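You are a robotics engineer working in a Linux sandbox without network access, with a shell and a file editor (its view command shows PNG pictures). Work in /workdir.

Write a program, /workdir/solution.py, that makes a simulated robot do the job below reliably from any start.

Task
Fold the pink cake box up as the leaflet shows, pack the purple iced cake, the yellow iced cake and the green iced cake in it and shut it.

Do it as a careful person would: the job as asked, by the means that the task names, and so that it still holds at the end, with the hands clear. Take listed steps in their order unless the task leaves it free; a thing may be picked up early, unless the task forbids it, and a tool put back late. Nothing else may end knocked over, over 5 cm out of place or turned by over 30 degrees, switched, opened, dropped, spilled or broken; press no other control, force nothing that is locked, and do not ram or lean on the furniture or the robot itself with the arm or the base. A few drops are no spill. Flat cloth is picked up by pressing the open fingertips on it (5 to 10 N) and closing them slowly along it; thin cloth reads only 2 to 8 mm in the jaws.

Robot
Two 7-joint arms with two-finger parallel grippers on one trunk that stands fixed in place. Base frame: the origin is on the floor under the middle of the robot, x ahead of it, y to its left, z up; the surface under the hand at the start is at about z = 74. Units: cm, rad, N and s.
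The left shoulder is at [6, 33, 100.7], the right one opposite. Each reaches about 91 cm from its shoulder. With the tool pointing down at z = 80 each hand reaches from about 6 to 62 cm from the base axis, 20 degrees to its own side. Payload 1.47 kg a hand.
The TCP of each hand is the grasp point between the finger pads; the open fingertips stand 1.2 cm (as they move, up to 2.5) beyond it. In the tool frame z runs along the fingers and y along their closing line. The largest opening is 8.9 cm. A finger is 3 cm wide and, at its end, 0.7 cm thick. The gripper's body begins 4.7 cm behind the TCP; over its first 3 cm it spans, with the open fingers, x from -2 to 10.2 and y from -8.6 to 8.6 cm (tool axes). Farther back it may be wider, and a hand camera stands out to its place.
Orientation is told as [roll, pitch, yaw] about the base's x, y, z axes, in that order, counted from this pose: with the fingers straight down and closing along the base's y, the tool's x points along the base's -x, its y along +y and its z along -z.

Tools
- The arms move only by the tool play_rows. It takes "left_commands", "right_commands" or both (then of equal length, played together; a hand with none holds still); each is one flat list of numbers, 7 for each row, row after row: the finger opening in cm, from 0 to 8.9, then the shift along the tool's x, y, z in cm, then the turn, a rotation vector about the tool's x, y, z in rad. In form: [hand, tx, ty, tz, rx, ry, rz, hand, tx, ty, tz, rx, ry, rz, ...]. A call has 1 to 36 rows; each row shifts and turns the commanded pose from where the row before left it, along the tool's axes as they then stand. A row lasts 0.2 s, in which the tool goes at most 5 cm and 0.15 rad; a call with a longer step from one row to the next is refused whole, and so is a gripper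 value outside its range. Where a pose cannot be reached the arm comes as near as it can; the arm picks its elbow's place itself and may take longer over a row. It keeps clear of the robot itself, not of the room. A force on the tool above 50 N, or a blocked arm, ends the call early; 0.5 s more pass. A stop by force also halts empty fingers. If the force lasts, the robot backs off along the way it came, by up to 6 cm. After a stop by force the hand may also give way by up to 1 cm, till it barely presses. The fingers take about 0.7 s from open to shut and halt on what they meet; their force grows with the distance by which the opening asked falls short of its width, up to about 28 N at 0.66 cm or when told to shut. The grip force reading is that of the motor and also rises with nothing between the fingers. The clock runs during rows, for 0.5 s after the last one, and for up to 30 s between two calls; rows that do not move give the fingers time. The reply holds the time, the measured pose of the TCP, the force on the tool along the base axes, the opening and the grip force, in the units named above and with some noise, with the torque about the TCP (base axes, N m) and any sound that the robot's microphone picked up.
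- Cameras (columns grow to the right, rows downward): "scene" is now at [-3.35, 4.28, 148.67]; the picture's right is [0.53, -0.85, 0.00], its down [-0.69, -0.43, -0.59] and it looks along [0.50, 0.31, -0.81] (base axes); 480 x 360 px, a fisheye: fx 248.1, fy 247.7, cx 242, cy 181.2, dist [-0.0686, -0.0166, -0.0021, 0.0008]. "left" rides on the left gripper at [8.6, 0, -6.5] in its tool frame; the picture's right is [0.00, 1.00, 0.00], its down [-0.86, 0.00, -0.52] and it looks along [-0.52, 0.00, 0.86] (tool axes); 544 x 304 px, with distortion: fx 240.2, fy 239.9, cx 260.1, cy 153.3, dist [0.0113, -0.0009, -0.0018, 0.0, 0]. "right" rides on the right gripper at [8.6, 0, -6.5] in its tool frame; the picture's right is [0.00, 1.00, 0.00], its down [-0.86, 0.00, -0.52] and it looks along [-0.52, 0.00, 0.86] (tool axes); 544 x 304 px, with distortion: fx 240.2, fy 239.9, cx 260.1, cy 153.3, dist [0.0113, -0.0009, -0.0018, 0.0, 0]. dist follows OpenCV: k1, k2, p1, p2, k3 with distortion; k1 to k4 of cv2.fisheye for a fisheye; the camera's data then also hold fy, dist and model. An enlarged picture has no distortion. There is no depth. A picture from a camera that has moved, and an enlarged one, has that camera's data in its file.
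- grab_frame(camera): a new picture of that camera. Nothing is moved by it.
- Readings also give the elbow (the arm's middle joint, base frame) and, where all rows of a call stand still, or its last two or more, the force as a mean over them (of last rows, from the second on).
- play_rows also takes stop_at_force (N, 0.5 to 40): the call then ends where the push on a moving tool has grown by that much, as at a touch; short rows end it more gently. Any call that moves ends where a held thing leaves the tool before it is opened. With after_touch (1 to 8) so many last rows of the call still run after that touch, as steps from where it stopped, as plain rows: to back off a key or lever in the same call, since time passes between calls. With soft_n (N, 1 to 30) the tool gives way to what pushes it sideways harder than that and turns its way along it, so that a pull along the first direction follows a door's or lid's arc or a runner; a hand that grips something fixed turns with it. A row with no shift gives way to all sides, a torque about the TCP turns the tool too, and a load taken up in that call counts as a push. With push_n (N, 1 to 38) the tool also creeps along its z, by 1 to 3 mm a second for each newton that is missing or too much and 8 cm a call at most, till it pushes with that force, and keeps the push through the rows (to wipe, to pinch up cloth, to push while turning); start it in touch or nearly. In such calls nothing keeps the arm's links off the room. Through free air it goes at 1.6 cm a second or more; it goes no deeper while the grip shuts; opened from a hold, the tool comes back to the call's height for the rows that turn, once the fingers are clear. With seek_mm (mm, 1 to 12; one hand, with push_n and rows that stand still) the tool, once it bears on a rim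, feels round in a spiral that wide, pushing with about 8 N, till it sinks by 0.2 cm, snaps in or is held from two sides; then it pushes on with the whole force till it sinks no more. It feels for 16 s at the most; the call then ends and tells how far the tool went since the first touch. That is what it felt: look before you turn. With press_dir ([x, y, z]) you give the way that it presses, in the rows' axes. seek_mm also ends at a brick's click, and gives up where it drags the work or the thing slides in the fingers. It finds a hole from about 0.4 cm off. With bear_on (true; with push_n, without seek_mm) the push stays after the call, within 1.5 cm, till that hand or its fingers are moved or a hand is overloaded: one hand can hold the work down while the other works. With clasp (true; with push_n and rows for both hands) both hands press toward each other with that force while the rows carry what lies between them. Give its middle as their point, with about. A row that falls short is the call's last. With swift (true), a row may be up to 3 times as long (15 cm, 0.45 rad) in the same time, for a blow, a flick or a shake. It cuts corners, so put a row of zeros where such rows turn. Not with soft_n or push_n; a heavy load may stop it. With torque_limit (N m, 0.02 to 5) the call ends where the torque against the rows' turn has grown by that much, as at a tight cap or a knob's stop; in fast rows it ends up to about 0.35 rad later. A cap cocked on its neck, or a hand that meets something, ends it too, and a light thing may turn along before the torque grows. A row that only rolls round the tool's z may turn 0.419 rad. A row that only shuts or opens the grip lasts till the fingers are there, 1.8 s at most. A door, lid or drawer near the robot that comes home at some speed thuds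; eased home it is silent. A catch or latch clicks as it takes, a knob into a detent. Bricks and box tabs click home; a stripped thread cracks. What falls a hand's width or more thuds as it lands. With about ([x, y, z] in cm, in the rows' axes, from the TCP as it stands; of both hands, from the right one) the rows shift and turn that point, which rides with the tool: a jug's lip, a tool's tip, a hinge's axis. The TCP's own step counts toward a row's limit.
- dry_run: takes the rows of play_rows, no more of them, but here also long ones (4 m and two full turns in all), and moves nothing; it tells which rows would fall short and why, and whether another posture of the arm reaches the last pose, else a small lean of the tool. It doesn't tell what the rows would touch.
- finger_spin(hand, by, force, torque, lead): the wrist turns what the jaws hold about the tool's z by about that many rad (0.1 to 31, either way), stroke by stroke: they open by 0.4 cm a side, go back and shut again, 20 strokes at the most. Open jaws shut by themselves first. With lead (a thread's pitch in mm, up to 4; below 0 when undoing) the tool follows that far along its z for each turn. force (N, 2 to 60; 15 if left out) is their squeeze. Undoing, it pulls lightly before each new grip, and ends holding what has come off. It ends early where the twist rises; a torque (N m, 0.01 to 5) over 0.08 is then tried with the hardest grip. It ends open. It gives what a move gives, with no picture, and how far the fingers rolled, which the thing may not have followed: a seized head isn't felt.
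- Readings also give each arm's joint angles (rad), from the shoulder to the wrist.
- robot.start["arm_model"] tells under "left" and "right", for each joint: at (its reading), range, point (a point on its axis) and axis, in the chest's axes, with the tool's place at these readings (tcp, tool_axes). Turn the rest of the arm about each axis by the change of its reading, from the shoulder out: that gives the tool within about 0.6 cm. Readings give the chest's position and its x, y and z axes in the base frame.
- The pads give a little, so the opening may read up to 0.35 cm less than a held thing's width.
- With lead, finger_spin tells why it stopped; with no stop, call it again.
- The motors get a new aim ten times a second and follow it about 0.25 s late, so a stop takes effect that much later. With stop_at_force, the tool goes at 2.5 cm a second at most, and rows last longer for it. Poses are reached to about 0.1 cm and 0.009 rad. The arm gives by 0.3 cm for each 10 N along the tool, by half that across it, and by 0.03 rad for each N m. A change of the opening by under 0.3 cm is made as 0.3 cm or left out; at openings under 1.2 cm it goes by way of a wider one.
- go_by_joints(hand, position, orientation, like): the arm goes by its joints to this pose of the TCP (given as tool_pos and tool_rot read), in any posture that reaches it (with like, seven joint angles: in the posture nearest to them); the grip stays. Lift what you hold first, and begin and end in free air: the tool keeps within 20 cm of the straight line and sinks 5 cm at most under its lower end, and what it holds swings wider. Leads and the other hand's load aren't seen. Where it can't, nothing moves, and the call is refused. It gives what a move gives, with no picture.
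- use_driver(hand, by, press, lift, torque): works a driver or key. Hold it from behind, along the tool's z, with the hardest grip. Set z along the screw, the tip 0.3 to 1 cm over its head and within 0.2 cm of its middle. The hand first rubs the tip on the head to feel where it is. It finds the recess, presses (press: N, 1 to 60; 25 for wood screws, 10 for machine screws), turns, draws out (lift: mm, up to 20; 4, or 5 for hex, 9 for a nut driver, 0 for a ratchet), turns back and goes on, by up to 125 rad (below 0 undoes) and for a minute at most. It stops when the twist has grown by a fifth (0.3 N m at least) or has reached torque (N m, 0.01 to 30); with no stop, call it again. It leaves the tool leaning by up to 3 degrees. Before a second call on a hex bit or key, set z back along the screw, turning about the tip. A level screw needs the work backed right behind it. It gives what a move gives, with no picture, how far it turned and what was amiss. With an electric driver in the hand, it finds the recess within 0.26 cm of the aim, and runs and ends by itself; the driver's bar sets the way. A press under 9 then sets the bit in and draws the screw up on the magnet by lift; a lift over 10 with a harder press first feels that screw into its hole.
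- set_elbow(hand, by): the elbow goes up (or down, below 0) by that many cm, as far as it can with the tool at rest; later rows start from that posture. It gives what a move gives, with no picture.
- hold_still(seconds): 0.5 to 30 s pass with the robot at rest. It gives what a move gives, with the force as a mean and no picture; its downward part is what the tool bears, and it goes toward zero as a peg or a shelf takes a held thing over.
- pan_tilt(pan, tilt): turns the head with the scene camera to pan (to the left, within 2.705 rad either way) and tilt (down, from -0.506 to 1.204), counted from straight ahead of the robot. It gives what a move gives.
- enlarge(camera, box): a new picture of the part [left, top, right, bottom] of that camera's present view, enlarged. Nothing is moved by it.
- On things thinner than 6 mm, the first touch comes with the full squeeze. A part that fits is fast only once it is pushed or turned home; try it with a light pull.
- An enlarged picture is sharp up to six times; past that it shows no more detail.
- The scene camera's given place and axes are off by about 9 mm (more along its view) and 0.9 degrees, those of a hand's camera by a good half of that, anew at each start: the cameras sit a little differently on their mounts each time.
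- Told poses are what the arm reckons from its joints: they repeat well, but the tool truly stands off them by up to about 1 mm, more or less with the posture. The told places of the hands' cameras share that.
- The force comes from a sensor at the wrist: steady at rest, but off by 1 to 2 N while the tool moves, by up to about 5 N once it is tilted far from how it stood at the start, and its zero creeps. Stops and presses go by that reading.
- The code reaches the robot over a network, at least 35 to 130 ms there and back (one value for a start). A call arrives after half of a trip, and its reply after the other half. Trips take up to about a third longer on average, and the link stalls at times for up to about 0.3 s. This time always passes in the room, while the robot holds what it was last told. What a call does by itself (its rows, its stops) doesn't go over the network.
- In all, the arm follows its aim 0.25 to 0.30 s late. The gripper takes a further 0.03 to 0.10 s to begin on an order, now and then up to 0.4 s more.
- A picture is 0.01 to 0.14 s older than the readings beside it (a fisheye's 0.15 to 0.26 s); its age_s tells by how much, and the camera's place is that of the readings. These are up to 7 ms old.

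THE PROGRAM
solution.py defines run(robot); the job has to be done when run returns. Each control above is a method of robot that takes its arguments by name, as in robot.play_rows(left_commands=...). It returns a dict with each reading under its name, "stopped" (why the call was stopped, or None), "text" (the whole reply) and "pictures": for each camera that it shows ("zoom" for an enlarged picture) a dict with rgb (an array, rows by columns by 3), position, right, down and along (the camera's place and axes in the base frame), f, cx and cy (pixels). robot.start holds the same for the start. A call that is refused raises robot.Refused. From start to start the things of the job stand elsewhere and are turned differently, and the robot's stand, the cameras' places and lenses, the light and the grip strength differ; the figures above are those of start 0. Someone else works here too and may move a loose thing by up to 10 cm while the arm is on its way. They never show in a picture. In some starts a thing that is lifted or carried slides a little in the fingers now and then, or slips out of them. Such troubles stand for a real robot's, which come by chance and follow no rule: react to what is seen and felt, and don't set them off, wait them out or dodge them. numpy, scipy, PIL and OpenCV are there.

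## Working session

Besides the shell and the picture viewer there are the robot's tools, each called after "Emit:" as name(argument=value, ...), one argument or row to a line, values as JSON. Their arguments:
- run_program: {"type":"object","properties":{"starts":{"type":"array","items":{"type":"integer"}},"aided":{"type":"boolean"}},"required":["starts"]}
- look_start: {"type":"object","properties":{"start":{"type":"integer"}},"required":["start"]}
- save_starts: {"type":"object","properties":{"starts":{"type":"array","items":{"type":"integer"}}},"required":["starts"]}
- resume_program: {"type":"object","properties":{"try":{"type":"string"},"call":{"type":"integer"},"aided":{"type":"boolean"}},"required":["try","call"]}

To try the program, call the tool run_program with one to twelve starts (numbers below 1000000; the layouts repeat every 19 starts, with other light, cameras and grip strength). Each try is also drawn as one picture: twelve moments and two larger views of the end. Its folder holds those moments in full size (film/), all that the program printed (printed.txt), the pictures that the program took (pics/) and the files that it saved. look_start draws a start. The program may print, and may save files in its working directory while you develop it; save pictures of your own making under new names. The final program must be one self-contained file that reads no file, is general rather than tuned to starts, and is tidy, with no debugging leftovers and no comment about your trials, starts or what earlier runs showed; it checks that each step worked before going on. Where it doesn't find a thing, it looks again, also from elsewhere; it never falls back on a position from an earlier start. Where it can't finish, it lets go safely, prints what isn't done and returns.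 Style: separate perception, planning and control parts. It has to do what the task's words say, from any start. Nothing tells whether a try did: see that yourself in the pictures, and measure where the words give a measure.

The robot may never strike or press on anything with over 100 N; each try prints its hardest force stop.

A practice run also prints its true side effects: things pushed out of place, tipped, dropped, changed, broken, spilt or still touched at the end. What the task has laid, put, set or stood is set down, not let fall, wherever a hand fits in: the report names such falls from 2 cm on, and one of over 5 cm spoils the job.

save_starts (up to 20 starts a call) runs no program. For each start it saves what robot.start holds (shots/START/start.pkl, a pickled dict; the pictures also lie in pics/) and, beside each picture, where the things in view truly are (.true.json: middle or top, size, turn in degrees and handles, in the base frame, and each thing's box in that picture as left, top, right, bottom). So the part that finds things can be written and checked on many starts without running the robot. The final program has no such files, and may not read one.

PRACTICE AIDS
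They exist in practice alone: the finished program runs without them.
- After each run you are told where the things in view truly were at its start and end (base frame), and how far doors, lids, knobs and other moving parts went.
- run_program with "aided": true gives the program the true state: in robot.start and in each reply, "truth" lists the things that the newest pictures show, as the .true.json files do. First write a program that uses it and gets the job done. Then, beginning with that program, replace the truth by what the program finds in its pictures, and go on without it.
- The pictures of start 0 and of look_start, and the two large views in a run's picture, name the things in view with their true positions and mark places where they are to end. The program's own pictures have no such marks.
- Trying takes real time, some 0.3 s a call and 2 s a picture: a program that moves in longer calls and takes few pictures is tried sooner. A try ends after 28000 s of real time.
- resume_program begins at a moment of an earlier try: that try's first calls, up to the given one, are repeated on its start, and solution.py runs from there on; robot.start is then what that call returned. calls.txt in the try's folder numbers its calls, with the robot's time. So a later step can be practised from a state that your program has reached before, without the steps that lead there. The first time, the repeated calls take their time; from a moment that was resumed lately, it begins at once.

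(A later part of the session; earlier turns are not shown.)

```bash
cd /workdir && cat src/p1.py && cat src/p3.py
```

```text
"""Fold the pink cake box, pack the three iced cakes in it and shut it.

The flat blank is slid round until its front points to the robot's right. One hand then holds it down while
the other raises each panel and bends it past upright, so that it springs back to where it belongs.

Parts: geometry, perception, planning, control, the job. Lengths are in cm, angles in degrees.
Box frame: origin on the table under the middle of the floor, y toward the lid, z up.
"""
import re
from collections import namedtuple
from contextlib import suppress

import cv2
import numpy as np
from scipy.spatial.transform import Rotation

# ======================================================================================================
# Geometry
# ======================================================================================================

LEFT, RIGHT, SCENE = 'left', 'right', 'scene'
CAKES = ('purple', 'yellow', 'green')
NOMINAL_TABLE = 74.0
HALF = 0.135            # half the card's thickness
WALL = 4.3              # height of the walls
HALF_WIDTH, HALF_DEPTH = 8.65, 6.65
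LID = 12.3              # from the lid's hinge to its flap


class Trouble(Exception):
    """A step could not be done."""


def vec(*parts):
    return np.array(parts, float)


UP = vec(0, 0, 1)


def cos(angle):
    return np.cos(np.radians(angle))


def sin(angle):
    return np.sin(np.radians(angle))


def ray(angle):
    return vec(cos(angle), sin(angle))


def level(angle):
    return vec(cos(angle), sin(angle), 0)


def heading(x, y):
    return np.degrees(np.arctan2(y, x))


def wrap(angle, lowest=-180, period=360):
    return (angle - lowest) % period + lowest


def norm(v):
    return np.linalg.norm(v, axis=-1)


def turn(axis, angle):
    return Rotation.from_rotvec(np.radians(angle) * np.asarray(axis, float)).as_matrix()


class Frame:
    """A place and heading on the table."""

    def __init__(self, x, y, z, yaw=0.0):
        self.origin, self.yaw, self.rot = vec(x, y, z), yaw, turn(UP, yaw)

    def to_world(self, points):
        return self.origin + np.asarray(points, float) @ self.rot.T

    def to_local(self, points):
        return (np.asarray(points, float) - self.origin) @ self.rot

    def distance(self, other):
        """How far a corner of the blank goes from one frame to the other, at the most."""
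        return norm(self.to_world(BLANK) - other.to_world(BLANK)).max()


Panel = namedtuple('Panel', 'parent hinge outward outline')


def lay_out_blank():
    """The panels of the flat blank, parents first. 'near' is the -x half, 'far' the +x half."""
    def strip(name, parent, start, end, width, end_width=None):
        end_width = end_width or width
        panels[name] = Panel(parent, vec(0, start, 0), vec(0, np.sign(end - start), 0),
                             vec((-width, start, 0), (width, start, 0), (end_width, end, 0), (-end_width, end, 0)))

    def pair(name, parent, hinge, outward, outline):
        for half, sign in (('near ', -1), ('far ', 1)):
            mirror = vec(sign, 1, 1)
            panels[half + name] = Panel(parent if parent in panels else half + parent, vec(*hinge, 0) * mirror,
                                        vec(*outward, 0) * mirror, vec(*[(*p, 0) for p in outline]) * mirror)

    panels = {}
    strip('floor', None, -HALF_DEPTH, HALF_DEPTH, HALF_WIDTH)
    strip('front wall', 'floor', -HALF_DEPTH, -10.95, 8.8)
    strip('wall top', 'front wall', -10.95, -11.6, 8.5)
    strip('inner wall', 'wall top', -11.6, -15.8, 8.3, 8.15)
    strip('back wall', 'floor', HALF_DEPTH, 10.95, 8.7)
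    strip('lid', 'back wall', 10.95, 23.25, 8.25)
    strip('flap', 'lid', 23.25, 26.8, 7.7, 6.6)
    pair('side', 'floor', (HALF_WIDTH, 0), (1, 0), [(8.65, -6.4), (12.95, -6.4), (12.95, 6.4), (8.65, 6.4)])
    pair('front ear', 'side', (10.9, -6.4), (0, -1),
         [(9.0, -6.4), (12.8, -6.4), (12.8, -10.3), (12.1, -11.95), (9.0, -11.95)])
    pair('back ear', 'side', (10.9, 6.4), (0, 1), [(9.0, 6.4), (12.8, 6.4), (12.8, 9.9), (12.1, 11.3), (9.0, 11.3)])
    pair('wing', 'lid', (8.25, 19), (1, 0),
         [(8.25, 11.6), (9.6, 12.0), (10.9, 13.3), (11.75, 15.5), (11.75, 21.3), (8.25, 22.6)])
    return panels


PANELS = lay_out_blank()
BLANK = np.vstack([panel.outline for panel in PANELS.values()])
MIDDLE = (BLANK.min(0) + BLANK.max(0)) / 2
TRAY = {'near side': 90, 'far side': 90, 'near front ear': 90, 'far front ear': 90,
        'front wall': 89, 'wall top': 81, 'inner wall': 98}
SHUT = {'back wall': 88, 'lid': 92, 'flap': 87}


def fold_up(angles):
    """For each panel the (rotation, shift) that takes its place on the blank to its place on the folded box."""
    placed = {'floor': (np.eye(3), HALF * UP)}
    for name, panel in PANELS.items():
        if panel.parent:
            rot, shift = placed[panel.parent]
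            own = turn(np.cross(panel.outward, UP), angles[name])
            placed[name] = (rot @ own, shift + rot @ (panel.hinge - own @ panel.hinge))
    return placed


class Box:
    """What is known of the box: its frame, its crease angles, and which of those are only roughly known."""

    def __init__(self, frame):
        self.frame = frame
        self.angles = dict.fromkeys(PANELS, 0.0)
        self.loose = set()

    def set_angle(self, name, angle, loose=True):
        self.angles[name] = angle
        (self.loose.add if loose else self.loose.discard)(name)

    def is_firm(self, name):
        return name is None or (name not in self.loose and self.is_firm(PANELS[name].parent))

    def slabs(self, angles=None):
        """For each panel its two faces in the world: an array of (face, corner, xyz)."""
        faces = vec(HALF, -HALF)[:, None, None] * UP
        return {name: self.frame.to_world((PANELS[name].outline + faces) @ rot.T + shift)
                for name, (rot, shift) in fold_up(angles or self.angles).items()}




# ======================================================================================================
# Planning
# ======================================================================================================

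# A hand's pose: the point between the fingertips, the tool's axes and the opening. None means "as before".
Pose = namedtuple('Pose', 'tip rot gap', defaults=(None, None, None))
STAY = Pose()
POINTING_DOWN = np.diag([-1.0, 1.0, -1.0])
CAMERA_PLACE, CAMERA_AXIS = vec(8.6, 0, -6.5), vec(-0.52, 0, 0.854)
WRIST = 24.7            # from the TCP back to the wrist
REACH = 69.5            # from the shoulder to the wrist


def stance(yaw, lean=0, toward=0):
    """Tool axes with the wrist leant toward a bearing. At yaw -180 the jaws close along y, the camera at +x."""
    return turn(level(toward + 90), lean) @ turn(UP, yaw) @ POINTING_DOWN


def tip_length(gap):
    """How far the fingertips stand beyond the TCP."""
    return np.sqrt(30.25 - (gap / 2 - 0.92) ** 2) - 2.96


def wrist(pose):
    return pose.tip - (tip_length(pose.gap) + WRIST) * pose.rot[:, 2]


def within_reach(pose, shoulder):
    """The pose, leant about its tip toward the shoulder as far as the arm's length asks."""
    for _ in range(4):
        stretch = wrist(pose) - shoulder
        axis = np.cross(pose.rot[:, 2], stretch) / norm(stretch) * max(0, norm(stretch) - REACH) / WRIST
        pose = pose._replace(rot=Rotation.from_rotvec(axis).as_matrix() @ pose.rot)
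    return pose


def trace(start, ways, step, swing):
    """Cut the straight lines through some poses into rows."""
    path = []
    for way in ways:
        end = Pose(*[old if new is None else new for old, new in zip(start, way)])
        shift, opening = end.tip - start.tip, end.gap - start.gap
        twist = Rotation.from_matrix(start.rot.T @ end.rot).as_rotvec()
        count = int(max(norm(shift) / step, norm(twist) / swing, abs(opening) / 2.5)) + 1
        path += [Pose(start.tip + t * shift, start.rot @ Rotation.from_rotvec(t * twist).as_matrix(),
                      start.gap + t * opening) for t in np.arange(1, count + 1) / count]
        start = end
    return path


class Arm:
    """An arm's kinematics, for choosing postures with the elbow up and the joints off their limits."""

    def __init__(self, start, side):
        model, chest, axes = start['arm_model'][side], vec(*start['chest position']), vec(*start['chest axes'])
        self.zero, (self.lowest, self.highest) = vec(*model['at']), vec(*model['range']).T
        self.points, self.axes = chest + model['point'] @ axes, model['axis'] @ axes
        self.tcp, self.rot = chest + model['tcp'] @ axes, (model['tool_axes'] @ axes).T
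        self.shoulder = self.points[0]

    def forward(self, joints):
        turns = Rotation.from_rotvec(self.axes * (joints - self.zero)[:, None]).as_matrix()
        rot, shift, points, axes = np.eye(3), np.zeros(3), np.zeros((7, 3)), np.zeros((7, 3))
        for i in range(7):
            points[i], axes[i] = rot @ self.points[i] + shift, rot @ self.axes[i]
            rot = rot @ turns[i]
            shift = points[i] - rot @ self.points[i]
        return rot @ self.tcp + shift, rot @ self.rot, points, axes

    def swivel(self, joints):
        shoulder, _, _, elbow, wrist = self.forward(joints)[2][:5]
        along = (wrist - shoulder) / norm(wrist - shoulder)
        top = UP - along * along[2]
        return np.arctan2((elbow - shoulder) @ np.cross(top, along), (elbow - shoulder) @ top)

    def solve(self, tcp, rot, swivel, joints):
        for _ in range(30):
            at, axes_at, points, axes = self.forward(joints)
            now = self.swivel(joints)
            error = np.r_[(tcp - at) / 30, Rotation.from_matrix(rot @ axes_at.T).as_rotvec(), swivel - now]
            if np.abs(error).max() < 1e-3:
                return wrap(joints, -np.pi, 2 * np.pi)
            swivel_slope = [(self.swivel(joints + 1e-4 * step) - now) / 1e-4 for step in np.eye(7)[:4]] + [0] * 3
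            slope = np.vstack([np.cross(axes, at - points).T / 30, axes.T, swivel_slope])
            change = slope.T @ np.linalg.solve(slope @ slope.T + 1e-4 * np.eye(7), error)
            joints = joints + change * min(1, 0.5 / np.abs(change).max())
        return None

    def posture(self, tcp, rot, present, wall, may_flip):
        x, y, _ = tcp - WRIST * rot[:, 2] - self.shoulder
        best = (np.inf, None)
        for swivel in (0, -20, 20, -40):
            for bend in ((0, 0.9), (0, -0.7), (1.4, 0.7), (-1.4, 0.7)):
                if best[0] < abs(swivel) / 40:
                    continue
                guess = vec(np.arctan2(y, x) * self.axes[0, 2], 0.4, 0, 1.9, *bend, 0)
                joints = self.solve(tcp, rot, np.radians(swivel), guess)
                margin = 0 if joints is None else np.minimum(joints - self.lowest, self.highest - joints).min()
                if margin > 0.05 and (may_flip or joints[5] > 0):
                    cost = (abs(swivel) / 40 + 6 * max(0, 0.5 - margin) + 0.1 * np.abs(joints - present).sum()
                            + 0.3 * abs(joints[4]) + 3 * max(0, 0.4 - abs(joints[5]))
                            + max(0, self.forward(joints)[2][2:, 1].max() + 12 - wall))
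                    best = min(best, (cost, joints), key=lambda option: option[0])
        return best[1]


def view_pose(target, bearing, height, shoulder):
    """A pose whose camera looks at the target from that bearing, or from as near to it as the arm reaches."""
    rot, camera = stance(bearing - 180), target + height * (UP + 0.6 * level(bearing))
    stretch = camera - rot @ (CAMERA_PLACE + WRIST * UP) - shoulder
    camera = camera - stretch * (1, 1, 0) * max(0, 1 - (REACH - 3.5) / norm(stretch))
    rot = Rotation.from_rotvec(np.cross(rot @ CAMERA_AXIS, (target - camera) / norm(target - camera))).as_matrix() @ rot
    return Pose(camera - rot @ (CAMERA_PLACE - tip_length(8.9) * UP), rot, 8.9)


# ------------------------------------------------------------------------------ laying out the table

def work_frame(table, height):
    """Where the box is folded: in reach of both hands, with room for them all round."""
    y = min(table.left - 47, max(8, table.right + 28))
    x = max(table.front + 15, min(47, table.far - 28, 54 - 0.6 * y))
    return Frame(x, y, height)


def slide_path(start, goal, table):
    """The frames that the blank goes through: it shifts to the goal early, while it turns about its middle."""
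    swing, first, last = wrap(goal.yaw - start.yaw), start.to_world(MIDDLE), goal.to_world(MIDDLE)
    frames = [start]
    for t in np.linspace(0, 1, int(max(abs(swing) / 3, norm(last - first) / 0.4)) + 3)[1:]:
        yaw = start.yaw + t * swing
        frame = Frame(*(first + min(1, 2.5 * t) * (last - first) - turn(UP, yaw) @ MIDDLE), yaw)
        frame.origin[0] -= max(0, frame.to_world(BLANK)[:, 0].max() + 2 - table.far)
        frames.append(frame)
    return frames


def first_stroke(frames):
    """As many of the frames as the hands can take the blank through before they step round or creep off it."""
    travel = np.cumsum([before.distance(after) for before, after in zip(frames, frames[1:])])
    return frames[:np.searchsorted(travel, travel[-1] / np.ceil(travel[-1] / 22)) + 2]


def slide_spots(frames, wall):
    """Where on the blank the left and the right fingertip press to take it through these frames: on opposite
    outer panels, as nearly side by side as can be."""
    pairs = vec(((0, 25), (0, -13.7)), ((10.9, 8.7), (-10.9, -9)), ((-10.9, 8.7), (10.9, -9)), ((11.2, 0), (-11.2, 0)))
    pairs = np.pad(np.vstack([pairs, pairs[:, ::-1]]), ((0, 0), (0, 0), (0, 1)))

    def merit(pair):
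        left, right = np.transpose([frame.to_world(pair)[:, 1] for frame in frames])
        return (left - right).min() / norm(pair[0] - pair[1]) - max(0, left.max() + 14 - wall)

    return dict(zip((LEFT, RIGHT), max(pairs, key=merit)))


def slide_poses(frames, spot, shoulder):
    """A fingertip's poses on that spot, in the world. It turns with the blank, and ends a little beyond the goal
    because it creeps on the card."""
    farthest = max(frames, key=lambda frame: norm(frame.to_world(spot) - shoulder))
    upright = Pose(farthest.to_world(spot), stance(farthest.yaw - frames[len(frames) // 2].yaw - 180), 0)
    rot = farthest.rot.T @ within_reach(upright, shoulder).rot
    spot = spot + np.clip(12 * rot[:, 2], -1, 1) * (1, 1, 0)
    poses = [Pose(frame.to_world(spot), frame.rot @ rot, 0) for frame in frames]
    last_step = poses[-1].tip - poses[-2].tip
    return poses + [Pose(poses[-1].tip + 0.6 * last_step / (norm(last_step) + 1e-6), poses[-1].rot, 0)]


def out_of_the_way(points, frames, margin=0.0):
    """Which points lie clear of the sliding blank, and of the hands that fold it in its last frame."""
    x, y, _ = frames[-1].to_local(points).T
    clear = (y > 32.5 + margin) | ((y < -20 - margin) & (np.abs(x) > 7 + margin))
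    bearings = np.transpose([level(bearing) for bearing in range(0, 360, 10)])
    for frame in frames:
        clear &= (frame.to_local(points) @ bearings - (BLANK @ bearings).max(0)).max(-1) > 3.8 + margin
    return clear


# --------------------------------------------------------------------------------- carrying the cakes

SLOTS = (vec(-4.8, 0.6, 2 * HALF), vec(0, 0.6, 2 * HALF), vec(4.8, 0.6, 2 * HALF))
CARRY, OVER_WALL = 3.0, WALL + 0.9      # heights of a carried cake's foot


class Grasp(namedtuple('Grasp', 'yaw lean lengthwise')):
    """A way to hold a cake: by its ends or by its sides, with the hand leant away from its camera."""

    @property
    def shut(self):
        return 5.4 if self.lengthwise else 3.75

    @property
    def height(self):
        return max(0.6, 0.3 + 1.5 * abs(sin(self.lean)))

    @property
    def fits_tray(self):
        return self.lengthwise and not self.lean

    def at(self, foot):
        return Pose(foot + self.height * UP, stance(self.yaw, self.lean, self.yaw), self.shut + 2.6)


class Surroundings:
    """What a hand at a cake has to keep clear of, in the world: wall, leaflet, the other cakes and raised panels."""
    BODY = vec(*[(x, y * side, -7.2) for x, y in ((10.2, 1.6), (2, 8.6), (-2, 8.6)) for side in (-1, 1)], (-6, 0, -15))

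    def __init__(self, table, shoulder, box, cakes):
        self.table, self.shoulder, self.cakes = table, shoulder, vec(*[cake.centre for cake in cakes])
        edges = np.vstack([np.vstack(np.linspace(face, np.roll(face, 1, 0), 12)) for face, _ in box.slabs().values()])
        heights = edges[:, 2] - box.frame.origin[2]
        self.low, self.high = edges[heights > 1], edges[heights > 6]

    def room(self, pose):
        def distance(parts, points):
            return norm((parts[:, None] - points)[..., :2]).min(initial=np.inf)

        corners = vec(*[(x, y * (pose.gap / 2 + 0.8), 0) for x in (-1.5, 1.5) for y in (-1, 1)])
        fingers, body = pose.tip + corners @ pose.rot.T, pose.tip + self.BODY @ pose.rot.T
        stretch = wrist(pose) + CARRY * UP - self.shoulder
        forearm = wrist(pose) - 7.6 * stretch / norm(stretch)
        return min(self.table.wall - body[:, 1].max(), self.table.wall - 10.5 - forearm[1],
                   self.table.far - body[:, 0].max(), REACH + 1 - norm(stretch), distance(fingers, self.cakes) - 3,
                   distance(fingers, self.low), distance(body, self.high) - 1.5)

    def grasp(self, cake):
        """Take the cake by its ends with an upright hand if there is room for that."""
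        def merit(grasp):
            return (min(self.room(grasp.at(cake.centre)), 1.5) + 0.7 * grasp.lengthwise - abs(grasp.lean) / 40
                    - abs(grasp.yaw + 180) / 1000)

        forearm = heading(*(cake.centre - self.shoulder)[:2])
        bearings = [wrap(cake.yaw + 90 * quarter) for quarter in range(4)]
        return max((Grasp(bearing - 180, lean, bool(quarter % 2)) for quarter, bearing in enumerate(bearings)
                    for lean in (0, -12, 12, 24, 36) if abs(wrap(bearing - forearm)) < 150), key=merit)

    def parking_spot(self, cake, grasp, frames):
        """The nearest free spot on this hand's side of the box, from which the cake can go straight to the tray."""
        spots = self.table.free_spots(6)
        spots = spots[out_of_the_way(spots, frames, 1.5) & (frames[-1].to_local(spots)[:, 1] * self.shoulder[1] > 0)]
        for spot in spots[np.argsort(norm(spots - cake.centre))]:
            if norm(spot - self.cakes).min() > 8 and self.room(grasp.at(spot)) > 1:
                later = self.grasp(cake._replace(centre=spot))
                if later.fits_tray and self.room(later.at(spot)) > 1.7:
                    return spot
        raise Trouble('there is no free spot for a cake')


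def route_to_slot(start, slot, side):
    """Way points of a cake's foot (box frame): low over the table, round the raised lid, then over the wall.
    The hand has room to turn at the second one."""
    if side == LEFT:
        lane = np.clip(start[1], 30, 35)
        approach = [(start[0], lane, start[2]), (15.5, lane, CARRY), (15.5, slot[1] + 3, CARRY),
                    (12.5, slot[1], OVER_WALL)]
    else:
        approach = [(start[0], -16, start[2]), (slot[0], -16, CARRY), (slot[0], -11.5, OVER_WALL)]
    return vec(*approach, (*slot[:2], OVER_WALL))


# ------------------------------------------------------------------------------------ folding strokes

# One hand holds the box down while the other folds: which hand, where, how it stands and how it pulls.
Hold = namedtuple('Hold', 'side spot rot pull')
FLOOR_FAR = Hold(LEFT, vec(2, 0, 0), stance(-180, 45, 60), vec(5, 0))
FLOOR_NEAR = Hold(RIGHT, vec(-1, 0, 0), stance(-30, 45, -120), vec(-5, 0))
FLOOR_BACK = Hold(LEFT, vec(0, 2.5, 0), stance(-180, 38, 90), vec(0, 0))
LID_FAR = Hold(RIGHT, vec(2, 17.5, 0), stance(-180, 45, -80), vec(5, 0))
LID_NEAR = Hold(RIGHT, vec(-2, 17.5, 0), stance(-180, 45, -100), vec(-5, 0))
LID_BACK = Hold(RIGHT, vec(0, 12.5, 0), stance(-180, 42, -90), vec(0, -4))

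# A crease keeps half of its bend, and a little more if it is held there for some seconds. The flap is left
# short of square, so that it bears on the inner wall and keeps the lid shut.
Fold = namedtuple('Fold', 'hold yaw bend dwell least')
FOLDS = {
    'near side': Fold(FLOOR_FAR, -270, 151, 8, 84),
    'far side': Fold(FLOOR_NEAR, -90, 148, 8, 84),
    'far back ear': Fold(FLOOR_NEAR, -90, 150, 8, 70),
    'near back ear': Fold(FLOOR_NEAR, -90, 150, 8, 70),
    'far front ear': Fold(FLOOR_BACK, -270, 153, 8, 70),
    'near front ear': Fold(FLOOR_BACK, -270, 153, 8, 70),
    'near wing': Fold(LID_FAR, -90, 153, 8, 84),
    'far wing': Fold(LID_NEAR, -90, 153, 8, 84),
    'flap': Fold(LID_BACK, -180, 120, 0.5, 50),
}


class Lever:
    """Poses in which the pad of the outer finger works on a panel that turns about a level hinge."""
    GAP = 3.0

    def __init__(self, name, yaw, length=None):
        panel = PANELS[name]
        self.hinge, self.outward = panel.hinge, panel.outward
        self.length = length or ((panel.outline - panel.hinge) @ panel.outward).max()
        self.rot = stance(yaw, 10, heading(*panel.outward[:2]))
        self.pad = self.rot[:, 1] * np.sign(self.rot[:, 1] @ self.outward) * self.GAP / 2

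    def at(self, out, up):
        return Pose(self.hinge + out * self.outward + up * UP - self.pad, self.rot, self.GAP)

    def place(self, pose):
        point = pose.tip + self.pad - self.hinge
        return vec(point @ self.outward, point[2])

    def under_edge(self, angle, depth=0.9, shortening=0):
        out, up = (self.length - shortening) * ray(angle)
        return self.at(out + 0.18 * depth, max(up - depth, 0.2))

    def on_face(self, angle):
        return self.at(*((self.length - 0.9) * ray(angle) + 0.15 * ray(angle - 90) + (0, HALF)))


def ear_pose(name, yaw, angle, gap=0, up=0):
    """The shut fingers against the outer face of an ear that stands at that angle."""
    mirror = np.sign(PANELS[name].hinge)
    along, face = mirror * level(90 + angle), mirror * level(angle)
    lean, upright = np.interp(angle, (45, 90), (8, 0)), stance(yaw)
    finger = 1.5 * abs(face @ upright[:, 0]) + (1.15 + 0.016 * lean) * abs(face @ upright[:, 1])
    tip = mirror * (HALF_WIDTH, 6.4, 0) + 3.4 * along + (HALF + gap + finger) * face + (0.5 + up + 0.02 * lean) * UP
    return Pose(tip, stance(yaw, lean, 90 - 90 * mirror[0]), 0)


# The front wall is rolled in the plane x = 0; points are (y, z) from its foot.

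def jaws(outer, inner):
    """The pose that puts the two fingertips at these points."""
    y, z = (outer + inner) / 2
    return Pose(vec(0, y - HALF_DEPTH, z), stance(-180, heading(*(inner - outer)), -90), norm(inner - outer))


def on_inner_wall(wall, roll, distance, lean=0):
    """Where the inner fingertip bears on the inner wall, rolled that far from a front wall at that angle."""
    chain = WALL * ray(180 - wall) + 0.65 * ray(180 - wall - min(0.8 * roll, 88)) + distance * ray(180 - wall - roll)
    return chain + (0, HALF) + (HALF + 0.65 * max(0, sin(wall + roll + lean))) * ray(270 - wall - roll)


def one_finger(point, lean):
    return jaws(point - 4.4 * ray(lean), point)


def pushing_over():
    """The inner fingertip stands the front wall up and tips the inner wall over the ears."""
    stages = [(wall, wall / 8, 58) for wall in (45, 60, 75, 90)] + [(91, 35, 58), (91, 60, 52), (91, 85, 40),
                                                                    (90, 110, 25)]
    return [one_finger(vec(-11, 12), 55), one_finger(vec(-11, 5.2), 58),
            *[one_finger(on_inner_wall(wall, roll, 2.9, lean), lean) for wall, roll, lean in stages]]


def regaining_wall():
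    """The outer pad stands up a wall that was rolled and has sprung back."""
    outer = [vec(-4.5, 9), vec(-4.5, 1), vec(-2.4, 1.2), vec(-1.2, 1.9), vec(-0.5, 2.4), vec(-HALF, 2.6)]
    return [jaws(point, point + 7.2 * ray(25)) for point in outer] + [straddle(89, 110, 2.6, 3.2)]


def straddle(wall, roll, height, distance):
    return jaws(vec(0, HALF) + height * ray(180 - wall) + HALF * ray(270 - wall), on_inner_wall(wall, roll, distance))


def squeeze(gap, height):
    return jaws(vec(-HALF, height), vec(gap - HALF, height))


# The lid is worked in the same plane; points are (y, z) in the box frame.

def on_lid(wall, lid, distance, off=HALF):
    return vec(HALF_DEPTH, HALF) + WALL * ray(wall) + distance * ray(wall + lid) + off * ray(wall + lid - 90)


def lifting_flap(angle):
    """The jaws hold the flap and have raised the lid's end to that angle."""
    lean = 0.42 * angle
    return Pose(vec(0, *(on_lid(0.8 * angle, 0.27 * angle, LID, 0) + 1.47 * ray(90 + lean))), stance(-180, lean, -90))


def pushing_lid(wall, lid, distance=10.4):
    """The shut fingers behind the lid: as a ramp under its end at first, then with their tip on its face."""
    lean = np.interp(wall + lid, (15, 60), (28, 45))
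    if wall + lid + lean < 90:
        tip = on_lid(wall, lid, LID + HALF) - 0.9 * ray(180 - lean) - (LID + HALF - distance) * ray(90 - lean)
    else:
        tip = on_lid(wall, lid, distance) + 0.65 * ray(-lean) * np.sign(sin(wall + lid + lean))
    return Pose(vec(0, *tip), stance(-180, lean, 90), 0)


def guiding_flap(lid, flap, distance, gap=0):
    """The shut fingers bend the flap in, with the back wall upright and the lid at that angle."""
    angle = 90 + lid + flap
    point = on_lid(90, lid, LID, 0) + distance * ray(angle) + (HALF + gap) * ray(angle - 90)
    return Pose(vec(0, *(point - 0.65 * ray(55))), stance(-180, 55, -90), 0)
```

```bash
cd /workdir && cat src/p5.py
```

```text
# ======================================================================================================
# The job
# ======================================================================================================

class Job:
    ATTEMPTS = 6

    def __init__(self, robot):
        self.box = Box(Frame(45, 15, NOMINAL_TABLE))
        self.rig = Rig(robot, self.box)
        self.left, self.right = self.rig.hands[LEFT], self.rig.hands[RIGHT]
        self.table = self.goal = self.hold = None
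        self.cakes = {}

    def steps(self):
        def folds(*names):
            return [(f'fold the {name}', self.fold, name) for name in names]

        return [('find the blank and the cakes', self.survey),
                ('slide the blank into place', self.place_blank),
                *folds('near side', 'far side', 'far back ear', 'near back ear', 'far front ear', 'near front ear'),
                ('raise the front wall', self.raise_front_wall),
                ('roll the inner wall over the ears', self.roll_inner_wall),
                *folds('near wing', 'far wing', 'flap'),
                ('raise the back wall', self.raise_back_wall),
                *[(f'pack the {colour} cake', self.pack, colour) for colour in CAKES],
                ('shut the lid', self.shut_lid)]

    def run(self):
        steps = self.steps()
        while steps and self.persist(*steps[0]):
            steps.pop(0)
        print('Not done: ' + ', '.join(step[0] for step in steps) if steps else 'The box is folded, packed and shut.')

    def persist(self, title, action, *arguments):
        for _ in range(self.ATTEMPTS):
            try:
                action(*arguments)
                return True
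            except Trouble as trouble:
                print(f'Could not {title}: {trouble}')
                self.stand_clear()
        return False

    # -------------------------------------------------------------------------------- hands at rest

    def other(self, hand):
        return self.left if hand is self.right else self.right

    def rest(self, hand):
        x, y, z = self.box.frame.to_world(MIDDLE)
        y = min(y + 25, self.rig.wall - 12) if hand is self.left else y - 33
        hand.jump(self.rig.local(vec(np.clip(x - 3, 36, 46), y, z + 18), stance(-180)))

    def pin(self, hold):
        """Have the box held down in that way; returns the free hand."""
        holder = self.rig.hands[hold.side]
        if self.hold is not hold:
            self.unpin()
            self.rest(self.other(holder))
            holder.jump(Pose(hold.spot + 12 * UP, hold.rot, 0))
            self.locate(self.left, self.right)
            self.hold = hold
            holder.hold_down(hold)
        return self.other(holder)

    def unpin(self):
        if self.hold:
            holder = self.rig.hands[self.hold.side]
            self.rest(self.other(holder))
            self.hold = None
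            holder.let_up()

    def stand_clear(self):
        """After trouble: let go of everything and draw both hands back."""
        first = self.other(self.rig.hands[self.hold.side]) if self.hold else self.left
        self.hold = None
        for hand in (first, self.other(first)):
            with suppress(Trouble):
                hand.withdraw()

    # ------------------------------------------------------------------------------------- looking

    def close_up(self):
        return self.rig.zoom(np.concatenate([slab[0] for slab in self.box.slabs().values()]))

    def locate(self, *hands):
        """Bring the box's frame up to date, from the head camera and these hands' cameras."""
        def fits(reaches):
            for _ in range(3):
                before = self.box.frame
                share, length = fit_box(self.box, pictures, reaches=reaches)
                if self.box.frame.distance(before) < 0.4:
                    break
            return share > (0.4 if self.box.frame.distance(known) < 0.6 else 0.6) and length > 25

        pictures, known = [hand.look() for hand in hands] + [self.close_up()], self.box.frame
        if not fits((1.2, 0.5, 0.3)):
            self.box.frame, _ = search_box(self.rig.look(SCENE), self.box)
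            pictures[-1] = self.close_up()
            if not fits((2.5, 1.2, 0.5, 0.3)):
                self.box.frame = known
                raise Trouble('the box is not where it was, and is not to be seen')
        return pictures

    def measure(self, name, pictures, lowest, highest):
        angle = measure_crease(self.box, pictures, name, lowest, highest)
        self.box.set_angle(name, angle)
        return angle

    def views(self, hand, *spots):
        """A picture for each (shift in y from the blank's middle, bearing of the camera)."""
        pictures = []
        for shift, bearing in spots:
            target = self.box.frame.to_world(MIDDLE) + (0, shift, 0)
            hand.jump(self.rig.local(*view_pose(target, bearing, 25, hand.arm.shoulder)))
            pictures.append(hand.look())
        return pictures

    def calibrate(self, pictures):
        for picture in pictures:
            learn_cast(picture, self.box)
        share, length = fit_box(self.box, pictures, True, (3.5, 2, 1, 0.5, 0.3))
        if share < 0.75 or length < 150:
            raise Trouble('the pictures of the blank do not agree')

    def see_cake(self, colour, pictures, near, reach):
        """Note where the cake is; ovals that lie in front of the box's panels are print."""
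        found = []
        for picture in pictures:
            for cake in find_cakes(picture, colour, near, reach):
                pixel = picture.project(cake.centre + ICING_HIGH * UP)[None, None]
                if self.in_tray(cake) or not covered(silhouette(picture, self.box), pixel).any():
                    found.append(cake)
        if found:
            self.cakes[colour] = min(found, key=lambda cake: cake.misfit)
        return bool(found)

    def in_tray(self, cake):
        return bool(np.all(np.abs(self.box.frame.to_local(cake.centre)[:2]) < (HALF_WIDTH - 1.5, HALF_DEPTH - 1.5)))

    def search_cake(self, colour, pictures=()):
        """Look for a cake all over the table: with the head camera first, then with the hands' cameras."""
        middle = self.box.frame.to_world(MIDDLE)
        if self.see_cake(colour, [*pictures, self.rig.look(SCENE)], middle, 48):
            return
        for hand, shift in ((self.left, 25), (self.right, -25), (self.left, 12), (self.right, -10)):
            target = vec(middle[0], min(middle[1] + shift, self.rig.wall - 14), middle[2])
            hand.jump(self.rig.local(*view_pose(target, 0, 29, hand.arm.shoulder)))
            pictures = [hand.look(), self.rig.look(SCENE)]
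            self.rest(hand)
            if self.see_cake(colour, pictures, middle, 48):
                return
        raise Trouble(f'the {colour} cake is not to be seen')

    # ------------------------------------------------------------------------------- getting ready

    def find_blank(self):
        for pan in (0.25, 0.7, -0.2):
            self.rig.call('pan_tilt', pan=pan, tilt=0.95)
            self.rig.wait(0.5)
            picture = self.rig.look(SCENE)
            self.box.frame, score = search_box(picture, self.box)
            if score > 0.55:
                fit_box(self.box, [picture], reaches=(2, 1))
                return
            self.right.jump(self.rig.local(vec(40, -35, NOMINAL_TABLE + 28), stance(-180)))
        raise Trouble('the blank is not to be seen')

    def survey(self):
        """Find the blank, feel the table's height, calibrate the cameras on the blank and map the table."""
        self.find_blank()
        self.rest(self.right)
        self.left.jump(self.rig.local(self.box.frame.to_world(MIDDLE + 14 * UP), stance(-180), 0))
        self.left.touch(Pose(MIDDLE + 2.5 * UP), 5)
        touched = self.box.frame.to_world(self.left.pose(measured=True).tip)
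        self.box.frame.origin[2] = touched[2] - 2 * HALF - 0.05
        self.left.shift(0, 0, 14)
        pictures = self.views(self.left, (0, 0), (0, -90), (16, -90)) + [self.rig.look(SCENE)]
        pictures += self.views(self.left, (-3, 90))
        self.calibrate(pictures + [self.close_up()])
        if np.any(np.abs(self.box.frame.to_local(touched) - MIDDLE) > (7.5, 19, 1)):
            raise Trouble('the blank has moved')
        self.map_table(pictures)
        self.rest(self.left)
        pictures += self.views(self.right, (-8, 0), (-6, -90)) + [self.rig.look(SCENE)]
        self.rest(self.right)
        pictures += [self.rig.look(SCENE), self.close_up()]
        self.calibrate(pictures)
        for colour in CAKES:
            self.search_cake(colour, pictures)
        self.map_table(pictures)
        self.goal = work_frame(self.table, self.box.frame.origin[2])

    def map_table(self, pictures):
        for colour in CAKES:
            self.see_cake(colour, pictures, self.box.frame.to_world(MIDDLE), 48)
        self.table = Table(pictures, self.box, self.cakes.values())
        self.rig.wall = self.table.wall

    def place_blank(self):
        """Move the cakes out of the way, and slide the blank stroke by stroke to where it is folded."""
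        for _ in range(16):
            self.rest(self.left)
            self.rest(self.right)
            self.locate(self.left, self.right)
            frames = slide_path(self.box.frame, self.goal, self.table)
            pictures = [self.rig.look(SCENE)]
            for colour in CAKES:
                self.see_cake(colour, pictures, self.box.frame.to_world(MIDDLE), 48)
            in_the_way = [colour for colour in CAKES if not out_of_the_way(self.cakes[colour].centre, frames)]
            if in_the_way:
                for colour in in_the_way:
                    hand = self.hand_for(colour)
                    self.take(colour, hand)
                    self.park(colour, hand, frames)
            elif norm(self.box.frame.origin - self.goal.origin) > 1.2 or abs(wrap(self.box.frame.yaw)) > 4:
                self.slide(first_stroke(frames))
            else:
                pictures = self.views(self.left, (0, -90), (0, 90))
                self.rest(self.left)
                pictures += self.views(self.right, (-5, 180), (-5, 0))
                self.rest(self.right)
                return self.calibrate(pictures + [self.close_up()])
        raise Trouble('the blank does not get there')

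    def slide(self, frames):
        """Press on the blank with a fingertip of each hand and take it through these frames."""
        spots = slide_spots(frames, self.rig.wall)
        paths = {hand: slide_poses(frames, spots[side], hand.arm.shoulder) for side, hand in self.rig.hands.items()}
        for hand, (first, *_) in paths.items():
            hand.jump(self.rig.local(first.tip + 10 * UP, first.rot, 0))
        self.locate(self.left, self.right)
        if self.box.frame.distance(frames[0]) > 1.5:
            return
        for hand, path in paths.items():
            hand.touch(self.rig.local(path[0].tip + 1.5 * UP), 1.8)
            height = hand.pose().tip[2] - 0.3
            paths[hand] = [self.rig.local(pose.tip + height * UP, pose.rot) for pose in path]
        self.rig.move({hand: path[:1] for hand, path in paths.items()})
        self.rig.move(paths, stop_at_force=34)
        self.rig.move({hand: [Pose(hand.pose().tip + 7 * UP)] for hand in paths})
        self.box.frame = frames[-1]

    # ---------------------------------------------------------------------------------------- cakes

    def hand_for(self, colour):
        middle = self.box.frame.to_world(MIDDLE)
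        return self.left if self.cakes[colour].centre[1] > middle[1] else self.right

    def surroundings(self, colour, hand):
        others = [cake for other, cake in self.cakes.items() if other != colour]
        return Surroundings(self.table, hand.arm.shoulder, self.box, others)

    def take(self, colour, hand):
        """Look at the cake from just above it, grip it gently and lift it."""
        for _ in range(6):
            expected = self.cakes[colour]
            grasp = self.surroundings(colour, hand).grasp(expected)
            hand.jump(self.rig.local(*grasp.at(expected.centre + 8.5 * UP)))
            if not self.see_cake(colour, [hand.look()], expected.centre, 15):
                self.rest(hand)
                self.search_cake(colour)
                continue
            foot, twist = self.cakes[colour].centre, wrap(self.cakes[colour].yaw - expected.yaw, -90, 180)
            if norm(foot - expected.centre) > 1.5 or abs(twist) > 20:
                continue
            grasp = grasp._replace(yaw=grasp.yaw + twist)
            if not self.reach_round(colour, hand, grasp):
                hand.shift(0, 0, 8.5)
                continue
            hand.move(Pose(gap=grasp.shut), STAY, STAY, STAY)
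            hand.grasp = grasp
            hand.shift(0, 0, OVER_WALL if self.in_tray(self.cakes[colour]) else CARRY, step=1.5)
            return self.check_held(colour, hand)
        raise Trouble(f'the {colour} cake does not keep still')

    def reach_round(self, colour, hand, grasp):
        """Lower the open fingers round the cake for as long as it is seen in its place."""
        foot = self.cakes[colour].centre
        hand.move(self.rig.local(*grasp.at(foot + 2.5 * UP)), step=2)
        if not shows_cake(hand.look(), colour, foot):
            return False
        hand.come_down(self.rig.local(*grasp.at(foot)), force=2.5)
        return shows_cake(hand.look(), colour, foot)

    def check_held(self, colour, hand):
        squeeze, picture = hand.read('gripper_force'), hand.look()
        squeeze = max(squeeze, hand.read('gripper_force'))
        if squeeze < 0.4 or not shows_cake(picture, colour, self.box.frame.to_world(hand.foot())):
            raise Slipped(f'the {colour} cake is not in the hand')

    def set_down(self, colour, hand, foot):
        """Lower the cake to that place in the box's frame, let go, and see that it stands there."""
        self.check_held(colour, hand)
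        hand.carry(foot - 0.1 * UP, step=1.2)
        grasp, hand.grasp = hand.grasp, None
        hand.move(Pose(gap=grasp.shut + 1.6), STAY, STAY, Pose(foot + 9 * UP))
        self.cakes[colour] = self.cakes[colour]._replace(centre=self.box.frame.to_world(foot * (1, 1, 0)))
        if not shows_cake(hand.look(), colour, self.box.frame.to_world(foot)):
            raise Slipped(f'the {colour} cake is not where it was put')

    def park(self, colour, hand, frames):
        """Set the held cake down out of the way."""
        spot = self.surroundings(colour, hand).parking_spot(self.cakes[colour], hand.grasp, frames)
        foot = self.box.frame.to_local(spot)
        hand.carry(foot + hand.foot()[2] * UP)
        self.set_down(colour, hand, foot)

    def pack(self, colour):
        for hand in (self.left, self.right):
            self.rest(hand)
        self.locate(self.right)
        self.search_cake(colour)
        hand, slot, cake = self.hand_for(colour), SLOTS[CAKES.index(colour)], self.cakes[colour]
        askew = abs(wrap(cake.yaw - self.box.frame.yaw - 90, -90, 180))
        if np.all(np.abs(self.box.frame.to_local(cake.centre) - slot) < (0.4, 1.5, 1)) and askew < 12:
            return
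        self.take(colour, hand)
        if not hand.grasp.fits_tray:
            self.park(colour, hand, [self.box.frame])
            self.take(colour, hand)
        if not hand.grasp.fits_tray:
            raise Trouble('there is no room to take it by its ends')
        route = route_to_slot(hand.foot(), slot, hand.side)
        hand.carry(*route[:2])
        hand.jump(hand.pose()._replace(rot=stance(-180)))
        hand.carry(*route[2:])
        self.set_down(colour, hand, slot)
        hand.move(*[Pose(point * (1, 1, 0) + 12 * UP) for point in route[:0:-1]])

    # -------------------------------------------------------------------------------------- folding

    def fold(self, name):
        """Fold a side, ear, wing or the flap; bend it further if it springs back too far."""
        fold, is_ear = FOLDS[name], name.endswith('ear')
        hand, bend = self.pin(fold.hold), fold.bend
        for _ in range(2):
            (self.sweep_ear if is_ear else self.bend_over)(hand, name, fold._replace(bend=bend))
            self.box.set_angle(name, 0.58 * bend)
            angle = self.check_fold(hand, name)
            if angle >= fold.least:
                return
            bend += 6
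        raise Trouble(f'it stands at {angle:.0f} degrees')

    def check_fold(self, hand, name):
        ears = [ear for ear, panel in PANELS.items() if panel.parent == name]
        for ear in ears:
            self.box.set_angle(ear, -20)
        pictures = self.locate(hand)
        angle = self.measure(name, pictures, -60 if name.endswith('ear') else 0, 106)
        for ear in ears:
            self.measure(ear, pictures, -60, 30)
        return angle

    def prise(self, hand, lever, start, push, stages, back):
        """Raise a panel that lies flat or nearly, by the pad's friction on its edge, and let it sink back."""
        length, rise = lever.length, lever.length * sin(start)
        edge = length * cos(start) - 0.18 * rise
        idle = hand.touch(lever.at(length + 0.7, 0.7), 1.3, force=2)
        ground = lever.place(hand.pose(measured=True))[1] - 0.05

        def felt(a):
            return (hand.force() - idle) @ (lever.outward * cos(a) + UP * sin(a))

        hand.move(lever.at(length + 0.7, ground), lever.at(edge - 0.6, ground), step=0.4)
        hand.move(lever.at(edge - 0.6 - np.clip((push - 2 - felt(start)) / 16, 0, 0.5), ground), step=0.4)
        lever.hinge = lever.hinge + lever.outward * np.clip(lever.place(hand.pose(True))[0] + 0.15 - edge, -0.4, 0.4)
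        radius, angle = length + lever.place(hand.pose())[0] - edge, start

        def on_arc(r, a):
            return lever.at(r * cos(a) - 0.18 * rise, ground + r * sin(a) - rise + 0.02 * np.clip(a - start, 0, 12))

        for stage in (stage for stage in stages if stage > start):
            if felt(angle) < 2:
                raise Trouble('the edge slipped off the pad')
            radius -= np.clip((push - felt(angle)) / 16, -0.4, 0.4)
            hand.move(*[on_arc(radius, a) for a in np.linspace(angle, stage, 4)])
            angle = stage
        sinking = [on_arc(radius + (length - 0.1 - radius) * t ** 3, angle + (max(back, start) - angle) * t)
                   for t in np.linspace(0.1, 1, 10)]
        hand.move(*sinking, lever.at(length + 0.7, max(length * sin(back) - rise, ground + 0.15)),
                  lever.at(length + 0.7, ground + 0.15), step=0.6)

    def reach_for(self, hand, lever, name):
        """Bring the hand over a panel's edge and look; returns the angle at which the panel stands."""
        hand.jump(lever.at(lever.length + 0.7, 10))
        pictures = self.locate(hand)
        if name not in self.box.loose:
            self.box.set_angle(name, 0)
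            return 0
        return self.measure(name, pictures, 0, 120)

    def bend_over(self, hand, name, fold):
        lever = Lever(name, fold.yaw)
        length, start = lever.length, self.reach_for(hand, lever, name)
        if start < 22:
            self.prise(hand, lever, start, 9 if name == 'flap' else 11, (6, 16, 30, 45, 60), 30)
        else:
            hand.move(lever.at(length + 0.7, 0.5))
        aim = fold.bend + 4
        hand.move(*[lever.under_edge(a) for a in range(20, 81, 10)],
                  *[lever.on_face(a) for a in np.linspace(90, aim, 8)], step=0.8)
        for _ in range(5):
            out, up = lever.place(hand.pose(measured=True))
            lacking = fold.bend - wrap(heading(out, up - HALF), -90) - 0.5
            if lacking < 1.5 or norm(hand.force()) > 25:
                break
            aim += min(8, 1.3 * lacking)
            hand.move(lever.on_face(aim), step=0.3)
        self.rig.wait(fold.dwell)
        sprung = 0.6 * fold.bend
        hand.move(*[lever.on_face(a) for a in np.linspace(aim, sprung, 7)],
                  *[lever.at(length * cos(sprung) + 0.4, up) for up in (length + 0.3, 10)], step=0.8)

    def sweep_ear(self, hand, name, fold):
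        def at(angle, gap=0, up=0):
            return ear_pose(name, fold.yaw, angle, gap, up)

        start = min(-35, self.box.angles[name] - 12)
        hand.jump(at(start, 0.6, 9))
        self.locate(hand)
        hand.move(at(start, 0.6))
        hand.move(*[at(a) for a in np.linspace(start, fold.bend, 14)], step=1.2)
        self.rig.wait(fold.dwell)
        hand.move(*[at(a) for a in np.linspace(fold.bend, 80, 6)], at(80, up=9), step=1.5)

    def raise_front_wall(self):
        """Stand the front wall up with the inner wall on top of it; it springs back half way."""
        hand, lever = self.pin(FLOOR_BACK), Lever('front wall', -180, 9.15)
        start = self.reach_for(hand, lever, 'front wall')
        if start < 6:
            self.prise(hand, lever, start, 8.5, (4, 12, 22), 2)
        else:
            hand.move(lever.at(lever.length + 0.7, 0.5))
        ways = [lever.under_edge(a, np.interp(a, (40, 61), (0.3, 1)), np.interp(a, (30, 50), (0.55, 0)))
                for a in range(2, 81, 6)] + [lever.on_face(86), lever.on_face(92)]
        hand.move(*ways, STAY, STAY, step=0.8)
        hand.move(*ways[:7:-1], lever.at(6.9, 6.5), lever.at(6.9, 12), step=1)
        self.box.set_angle('front wall', 43)
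        angle = self.measure('front wall', self.locate(hand), 0, 100)
        if angle < 30:
            raise Trouble(f'it stands at {angle:.0f} degrees')

    def square_sides(self, hand):
        """Nudge both sides upright, so that their ears lie low enough for the inner wall to pass."""
        for sign in (1, -1):
            above, beside, against = [Pose(vec(sign * x, -3, z), stance(-270), 0)
                                      for x, z in ((10.9, 11), (10.9, 3.95), (9.05, 3.95))]
            hand.jump(above)
            hand.move(beside)
            hand.move(against, *[STAY] * 5, beside, step=0.6)
            hand.move(above)

    def roll_inner_wall(self):
        """Tip the inner wall over the ears, straddle the wall and squeeze until the tabs click into the floor."""
        hand = self.pin(FLOOR_BACK)
        self.square_sides(hand)
        above, *approach = pushing_over()
        if 'inner wall' in self.box.loose:
            hand.jump(regaining_wall()[0], may_flip=False)
            if is_rolled(self.box, self.locate(hand)):
                above, *approach = regaining_wall()
        hand.jump(above, may_flip=False)
        self.locate(hand)
        hand.move(approach[0])
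        hand.move(*approach[1:5], step=0.6)
        self.box.set_angle('wall top', 45)
        self.box.set_angle('inner wall', 55)
        for way in approach[5:] + [straddle(89, 130, 2.55, 2.9), straddle(89, 145, 2.46, 2.8)]:
            hand.move(way, step=0.4, swing=0.06)
            if norm(hand.force()) > 27:
                raise Trouble('the wall jams')
        hand.move(squeeze(2.8, 1.3), STAY, squeeze(2.2, 1.3), STAY, STAY, squeeze(1.6, 1.7), STAY, STAY, step=0.4)
        for height in (2.1, 2.3, 2.5, 2.7):
            hand.move(squeeze(0.9, height)._replace(gap=0), *[STAY] * 5, step=0.4)
            if hand.read('grip_width') < 1.02:
                break
        for force in (27, 36):
            if self.rig.clicks < 2:
                hand.move(*[STAY] * 8, push_n=force)
        hand.shift(0, 0, 1, step=0.5)
        hand.move(Pose(gap=3), STAY, squeeze(3, 11), step=1)
        if self.rig.clicks < 2:
            raise Trouble('the tabs did not click home')
        for name, angle in TRAY.items():
            self.box.set_angle(name, angle, loose=False)

    def raise_back_wall(self):
        """With the tray held by its front wall, lift the lid by its flap and push the back wall upright."""
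        self.unpin()
        left, right = self.left, self.right
        right.jump(Pose(vec(0, -6.33, 12), stance(-180), 3))
        left.jump(Pose(vec(0, 24, 12), stance(-180), 3.6))
        self.locate(left, right)
        right.move(Pose(vec(0, -6.33, 12)), Pose(vec(0, -6.33, 2)), Pose(gap=0.9), Pose(gap=0), STAY, STAY)
        left.move(Pose(vec(0, 24, 12)), Pose(vec(0, 24, 1.6)))
        left.move(Pose(vec(0, 23.25, 1.6), gap=0), STAY, STAY, STAY, step=0.3)
        lifted = [lifting_flap(angle) for angle in range(0, 49, 6)]
        left.move(*lifted, *lifted[:1:-1], step=1.5)
        tip = left.pose().tip
        left.move(Pose(tip + (0, 0.4, 0), gap=3.6), STAY, Pose(tip + (0, 0.5, 5)))
        left.move(Pose(vec(0, 26.5, 11), stance(-180, 15, 90), 0), Pose(vec(0, 26.5, 2.5), stance(-180, 20, 90)),
                  Pose(vec(0, 24, 0.9), stance(-180, 28, 90)))
        pushes = [pushing_lid(wall, wall / 8) for wall in range(10, 91, 5)]
        left.move(*pushes, pushing_lid(90, 15), pushing_lid(90, 20), step=1.2)
        self.rig.wait(8)
        left.move(*pushes[:6:-1], Pose(vec(0, 22, 13), stance(-180, 30, 90)), Pose(vec(0, 26, 20), stance(-180)), step=1.2)
        right.move(Pose(gap=3), STAY, Pose(vec(0, -6.33, 12)))
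        self.box.set_angle('back wall', 46)
        self.box.set_angle('lid', 6)
        angle = self.measure('back wall', self.locate(right), 0, 100)
        if angle < 30:
            raise Trouble(f'it stands at {angle:.0f} degrees')

    def shut_lid(self):
        """Swing the lid over, bend its flap in behind the inner wall and press the lid home."""
        left, right = self.left, self.right
        self.rest(left)
        right.jump(Pose(vec(0, -8, 12), stance(-180)))
        self.locate(right)
        wall_top = vec(0, -6.15, WALL + 2 * HALF + 0.57)
        right.jump(Pose(wall_top + (0, -2, 8), stance(-180, 62, -90), 0))
        right.touch(Pose(wall_top + 0.6 * UP), 1.5)
        right.press(8, -0.3 * UP)
        left.move(Pose(vec(0, 26, 18), gap=0), Pose(vec(0, 23, 13), stance(-180, 30, 90)), pushing_lid(38, 5),
                  *[pushing_lid(wall, wall / 8) for wall in range(45, 91, 5)],
                  *[pushing_lid(90, lid, np.interp(lid, (15, 60), (10.4, 6.7))) for lid in range(15, 61, 5)], step=1.5)
        tip = right.pose().tip
        right.move(Pose(tip + (0, 0, 0.6)), Pose(tip + (0, -0.5, 1.1)), Pose(tip + (0, -3.5, 1.1)), step=0.4)
        right.update_aim(True)
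        right.move(guiding_flap(60, 60, 2.4, 1.2), step=1)
        right.move(*[guiding_flap(60, *at) for at in ((62, 2.9), (80, 2.7), (95, 2.5), (108, 2.4))], step=0.6)
        stages = np.linspace((60, 108, 2.4), (77, 112, 1.3), 8)
        self.rig.move({left: [pushing_lid(90, lid, 6.7) for lid, _, _ in stages],
                       right: [guiding_flap(*stage) for stage in stages]})
        tip = right.pose().tip
        right.move(Pose(tip + (0, -3, 1)), Pose(tip + (0, -6, 6)), step=1.5)
        for lid in (81, 85, 89, 92):
            left.move(pushing_lid(90, lid, 6.7), step=0.4)
            if norm(left.force()) > 14:
                raise Trouble('the lid jams')
        self.rig.wait(3)
        left.shift(0, 3, 8, step=1)
        self.rest(left)
        right.jump(Pose(vec(0, -14, 16), stance(-180)))
        self.rig.wait(3)
        for name, angle in SHUT.items():
            self.box.set_angle(name, angle)
        angle = self.measure('lid', self.locate(right), 30, 100)
        if angle < 84:
            raise Trouble(f'it stands at {angle:.0f} degrees')
        self.rest(right)


def run(robot):
    Job(robot).run()
```

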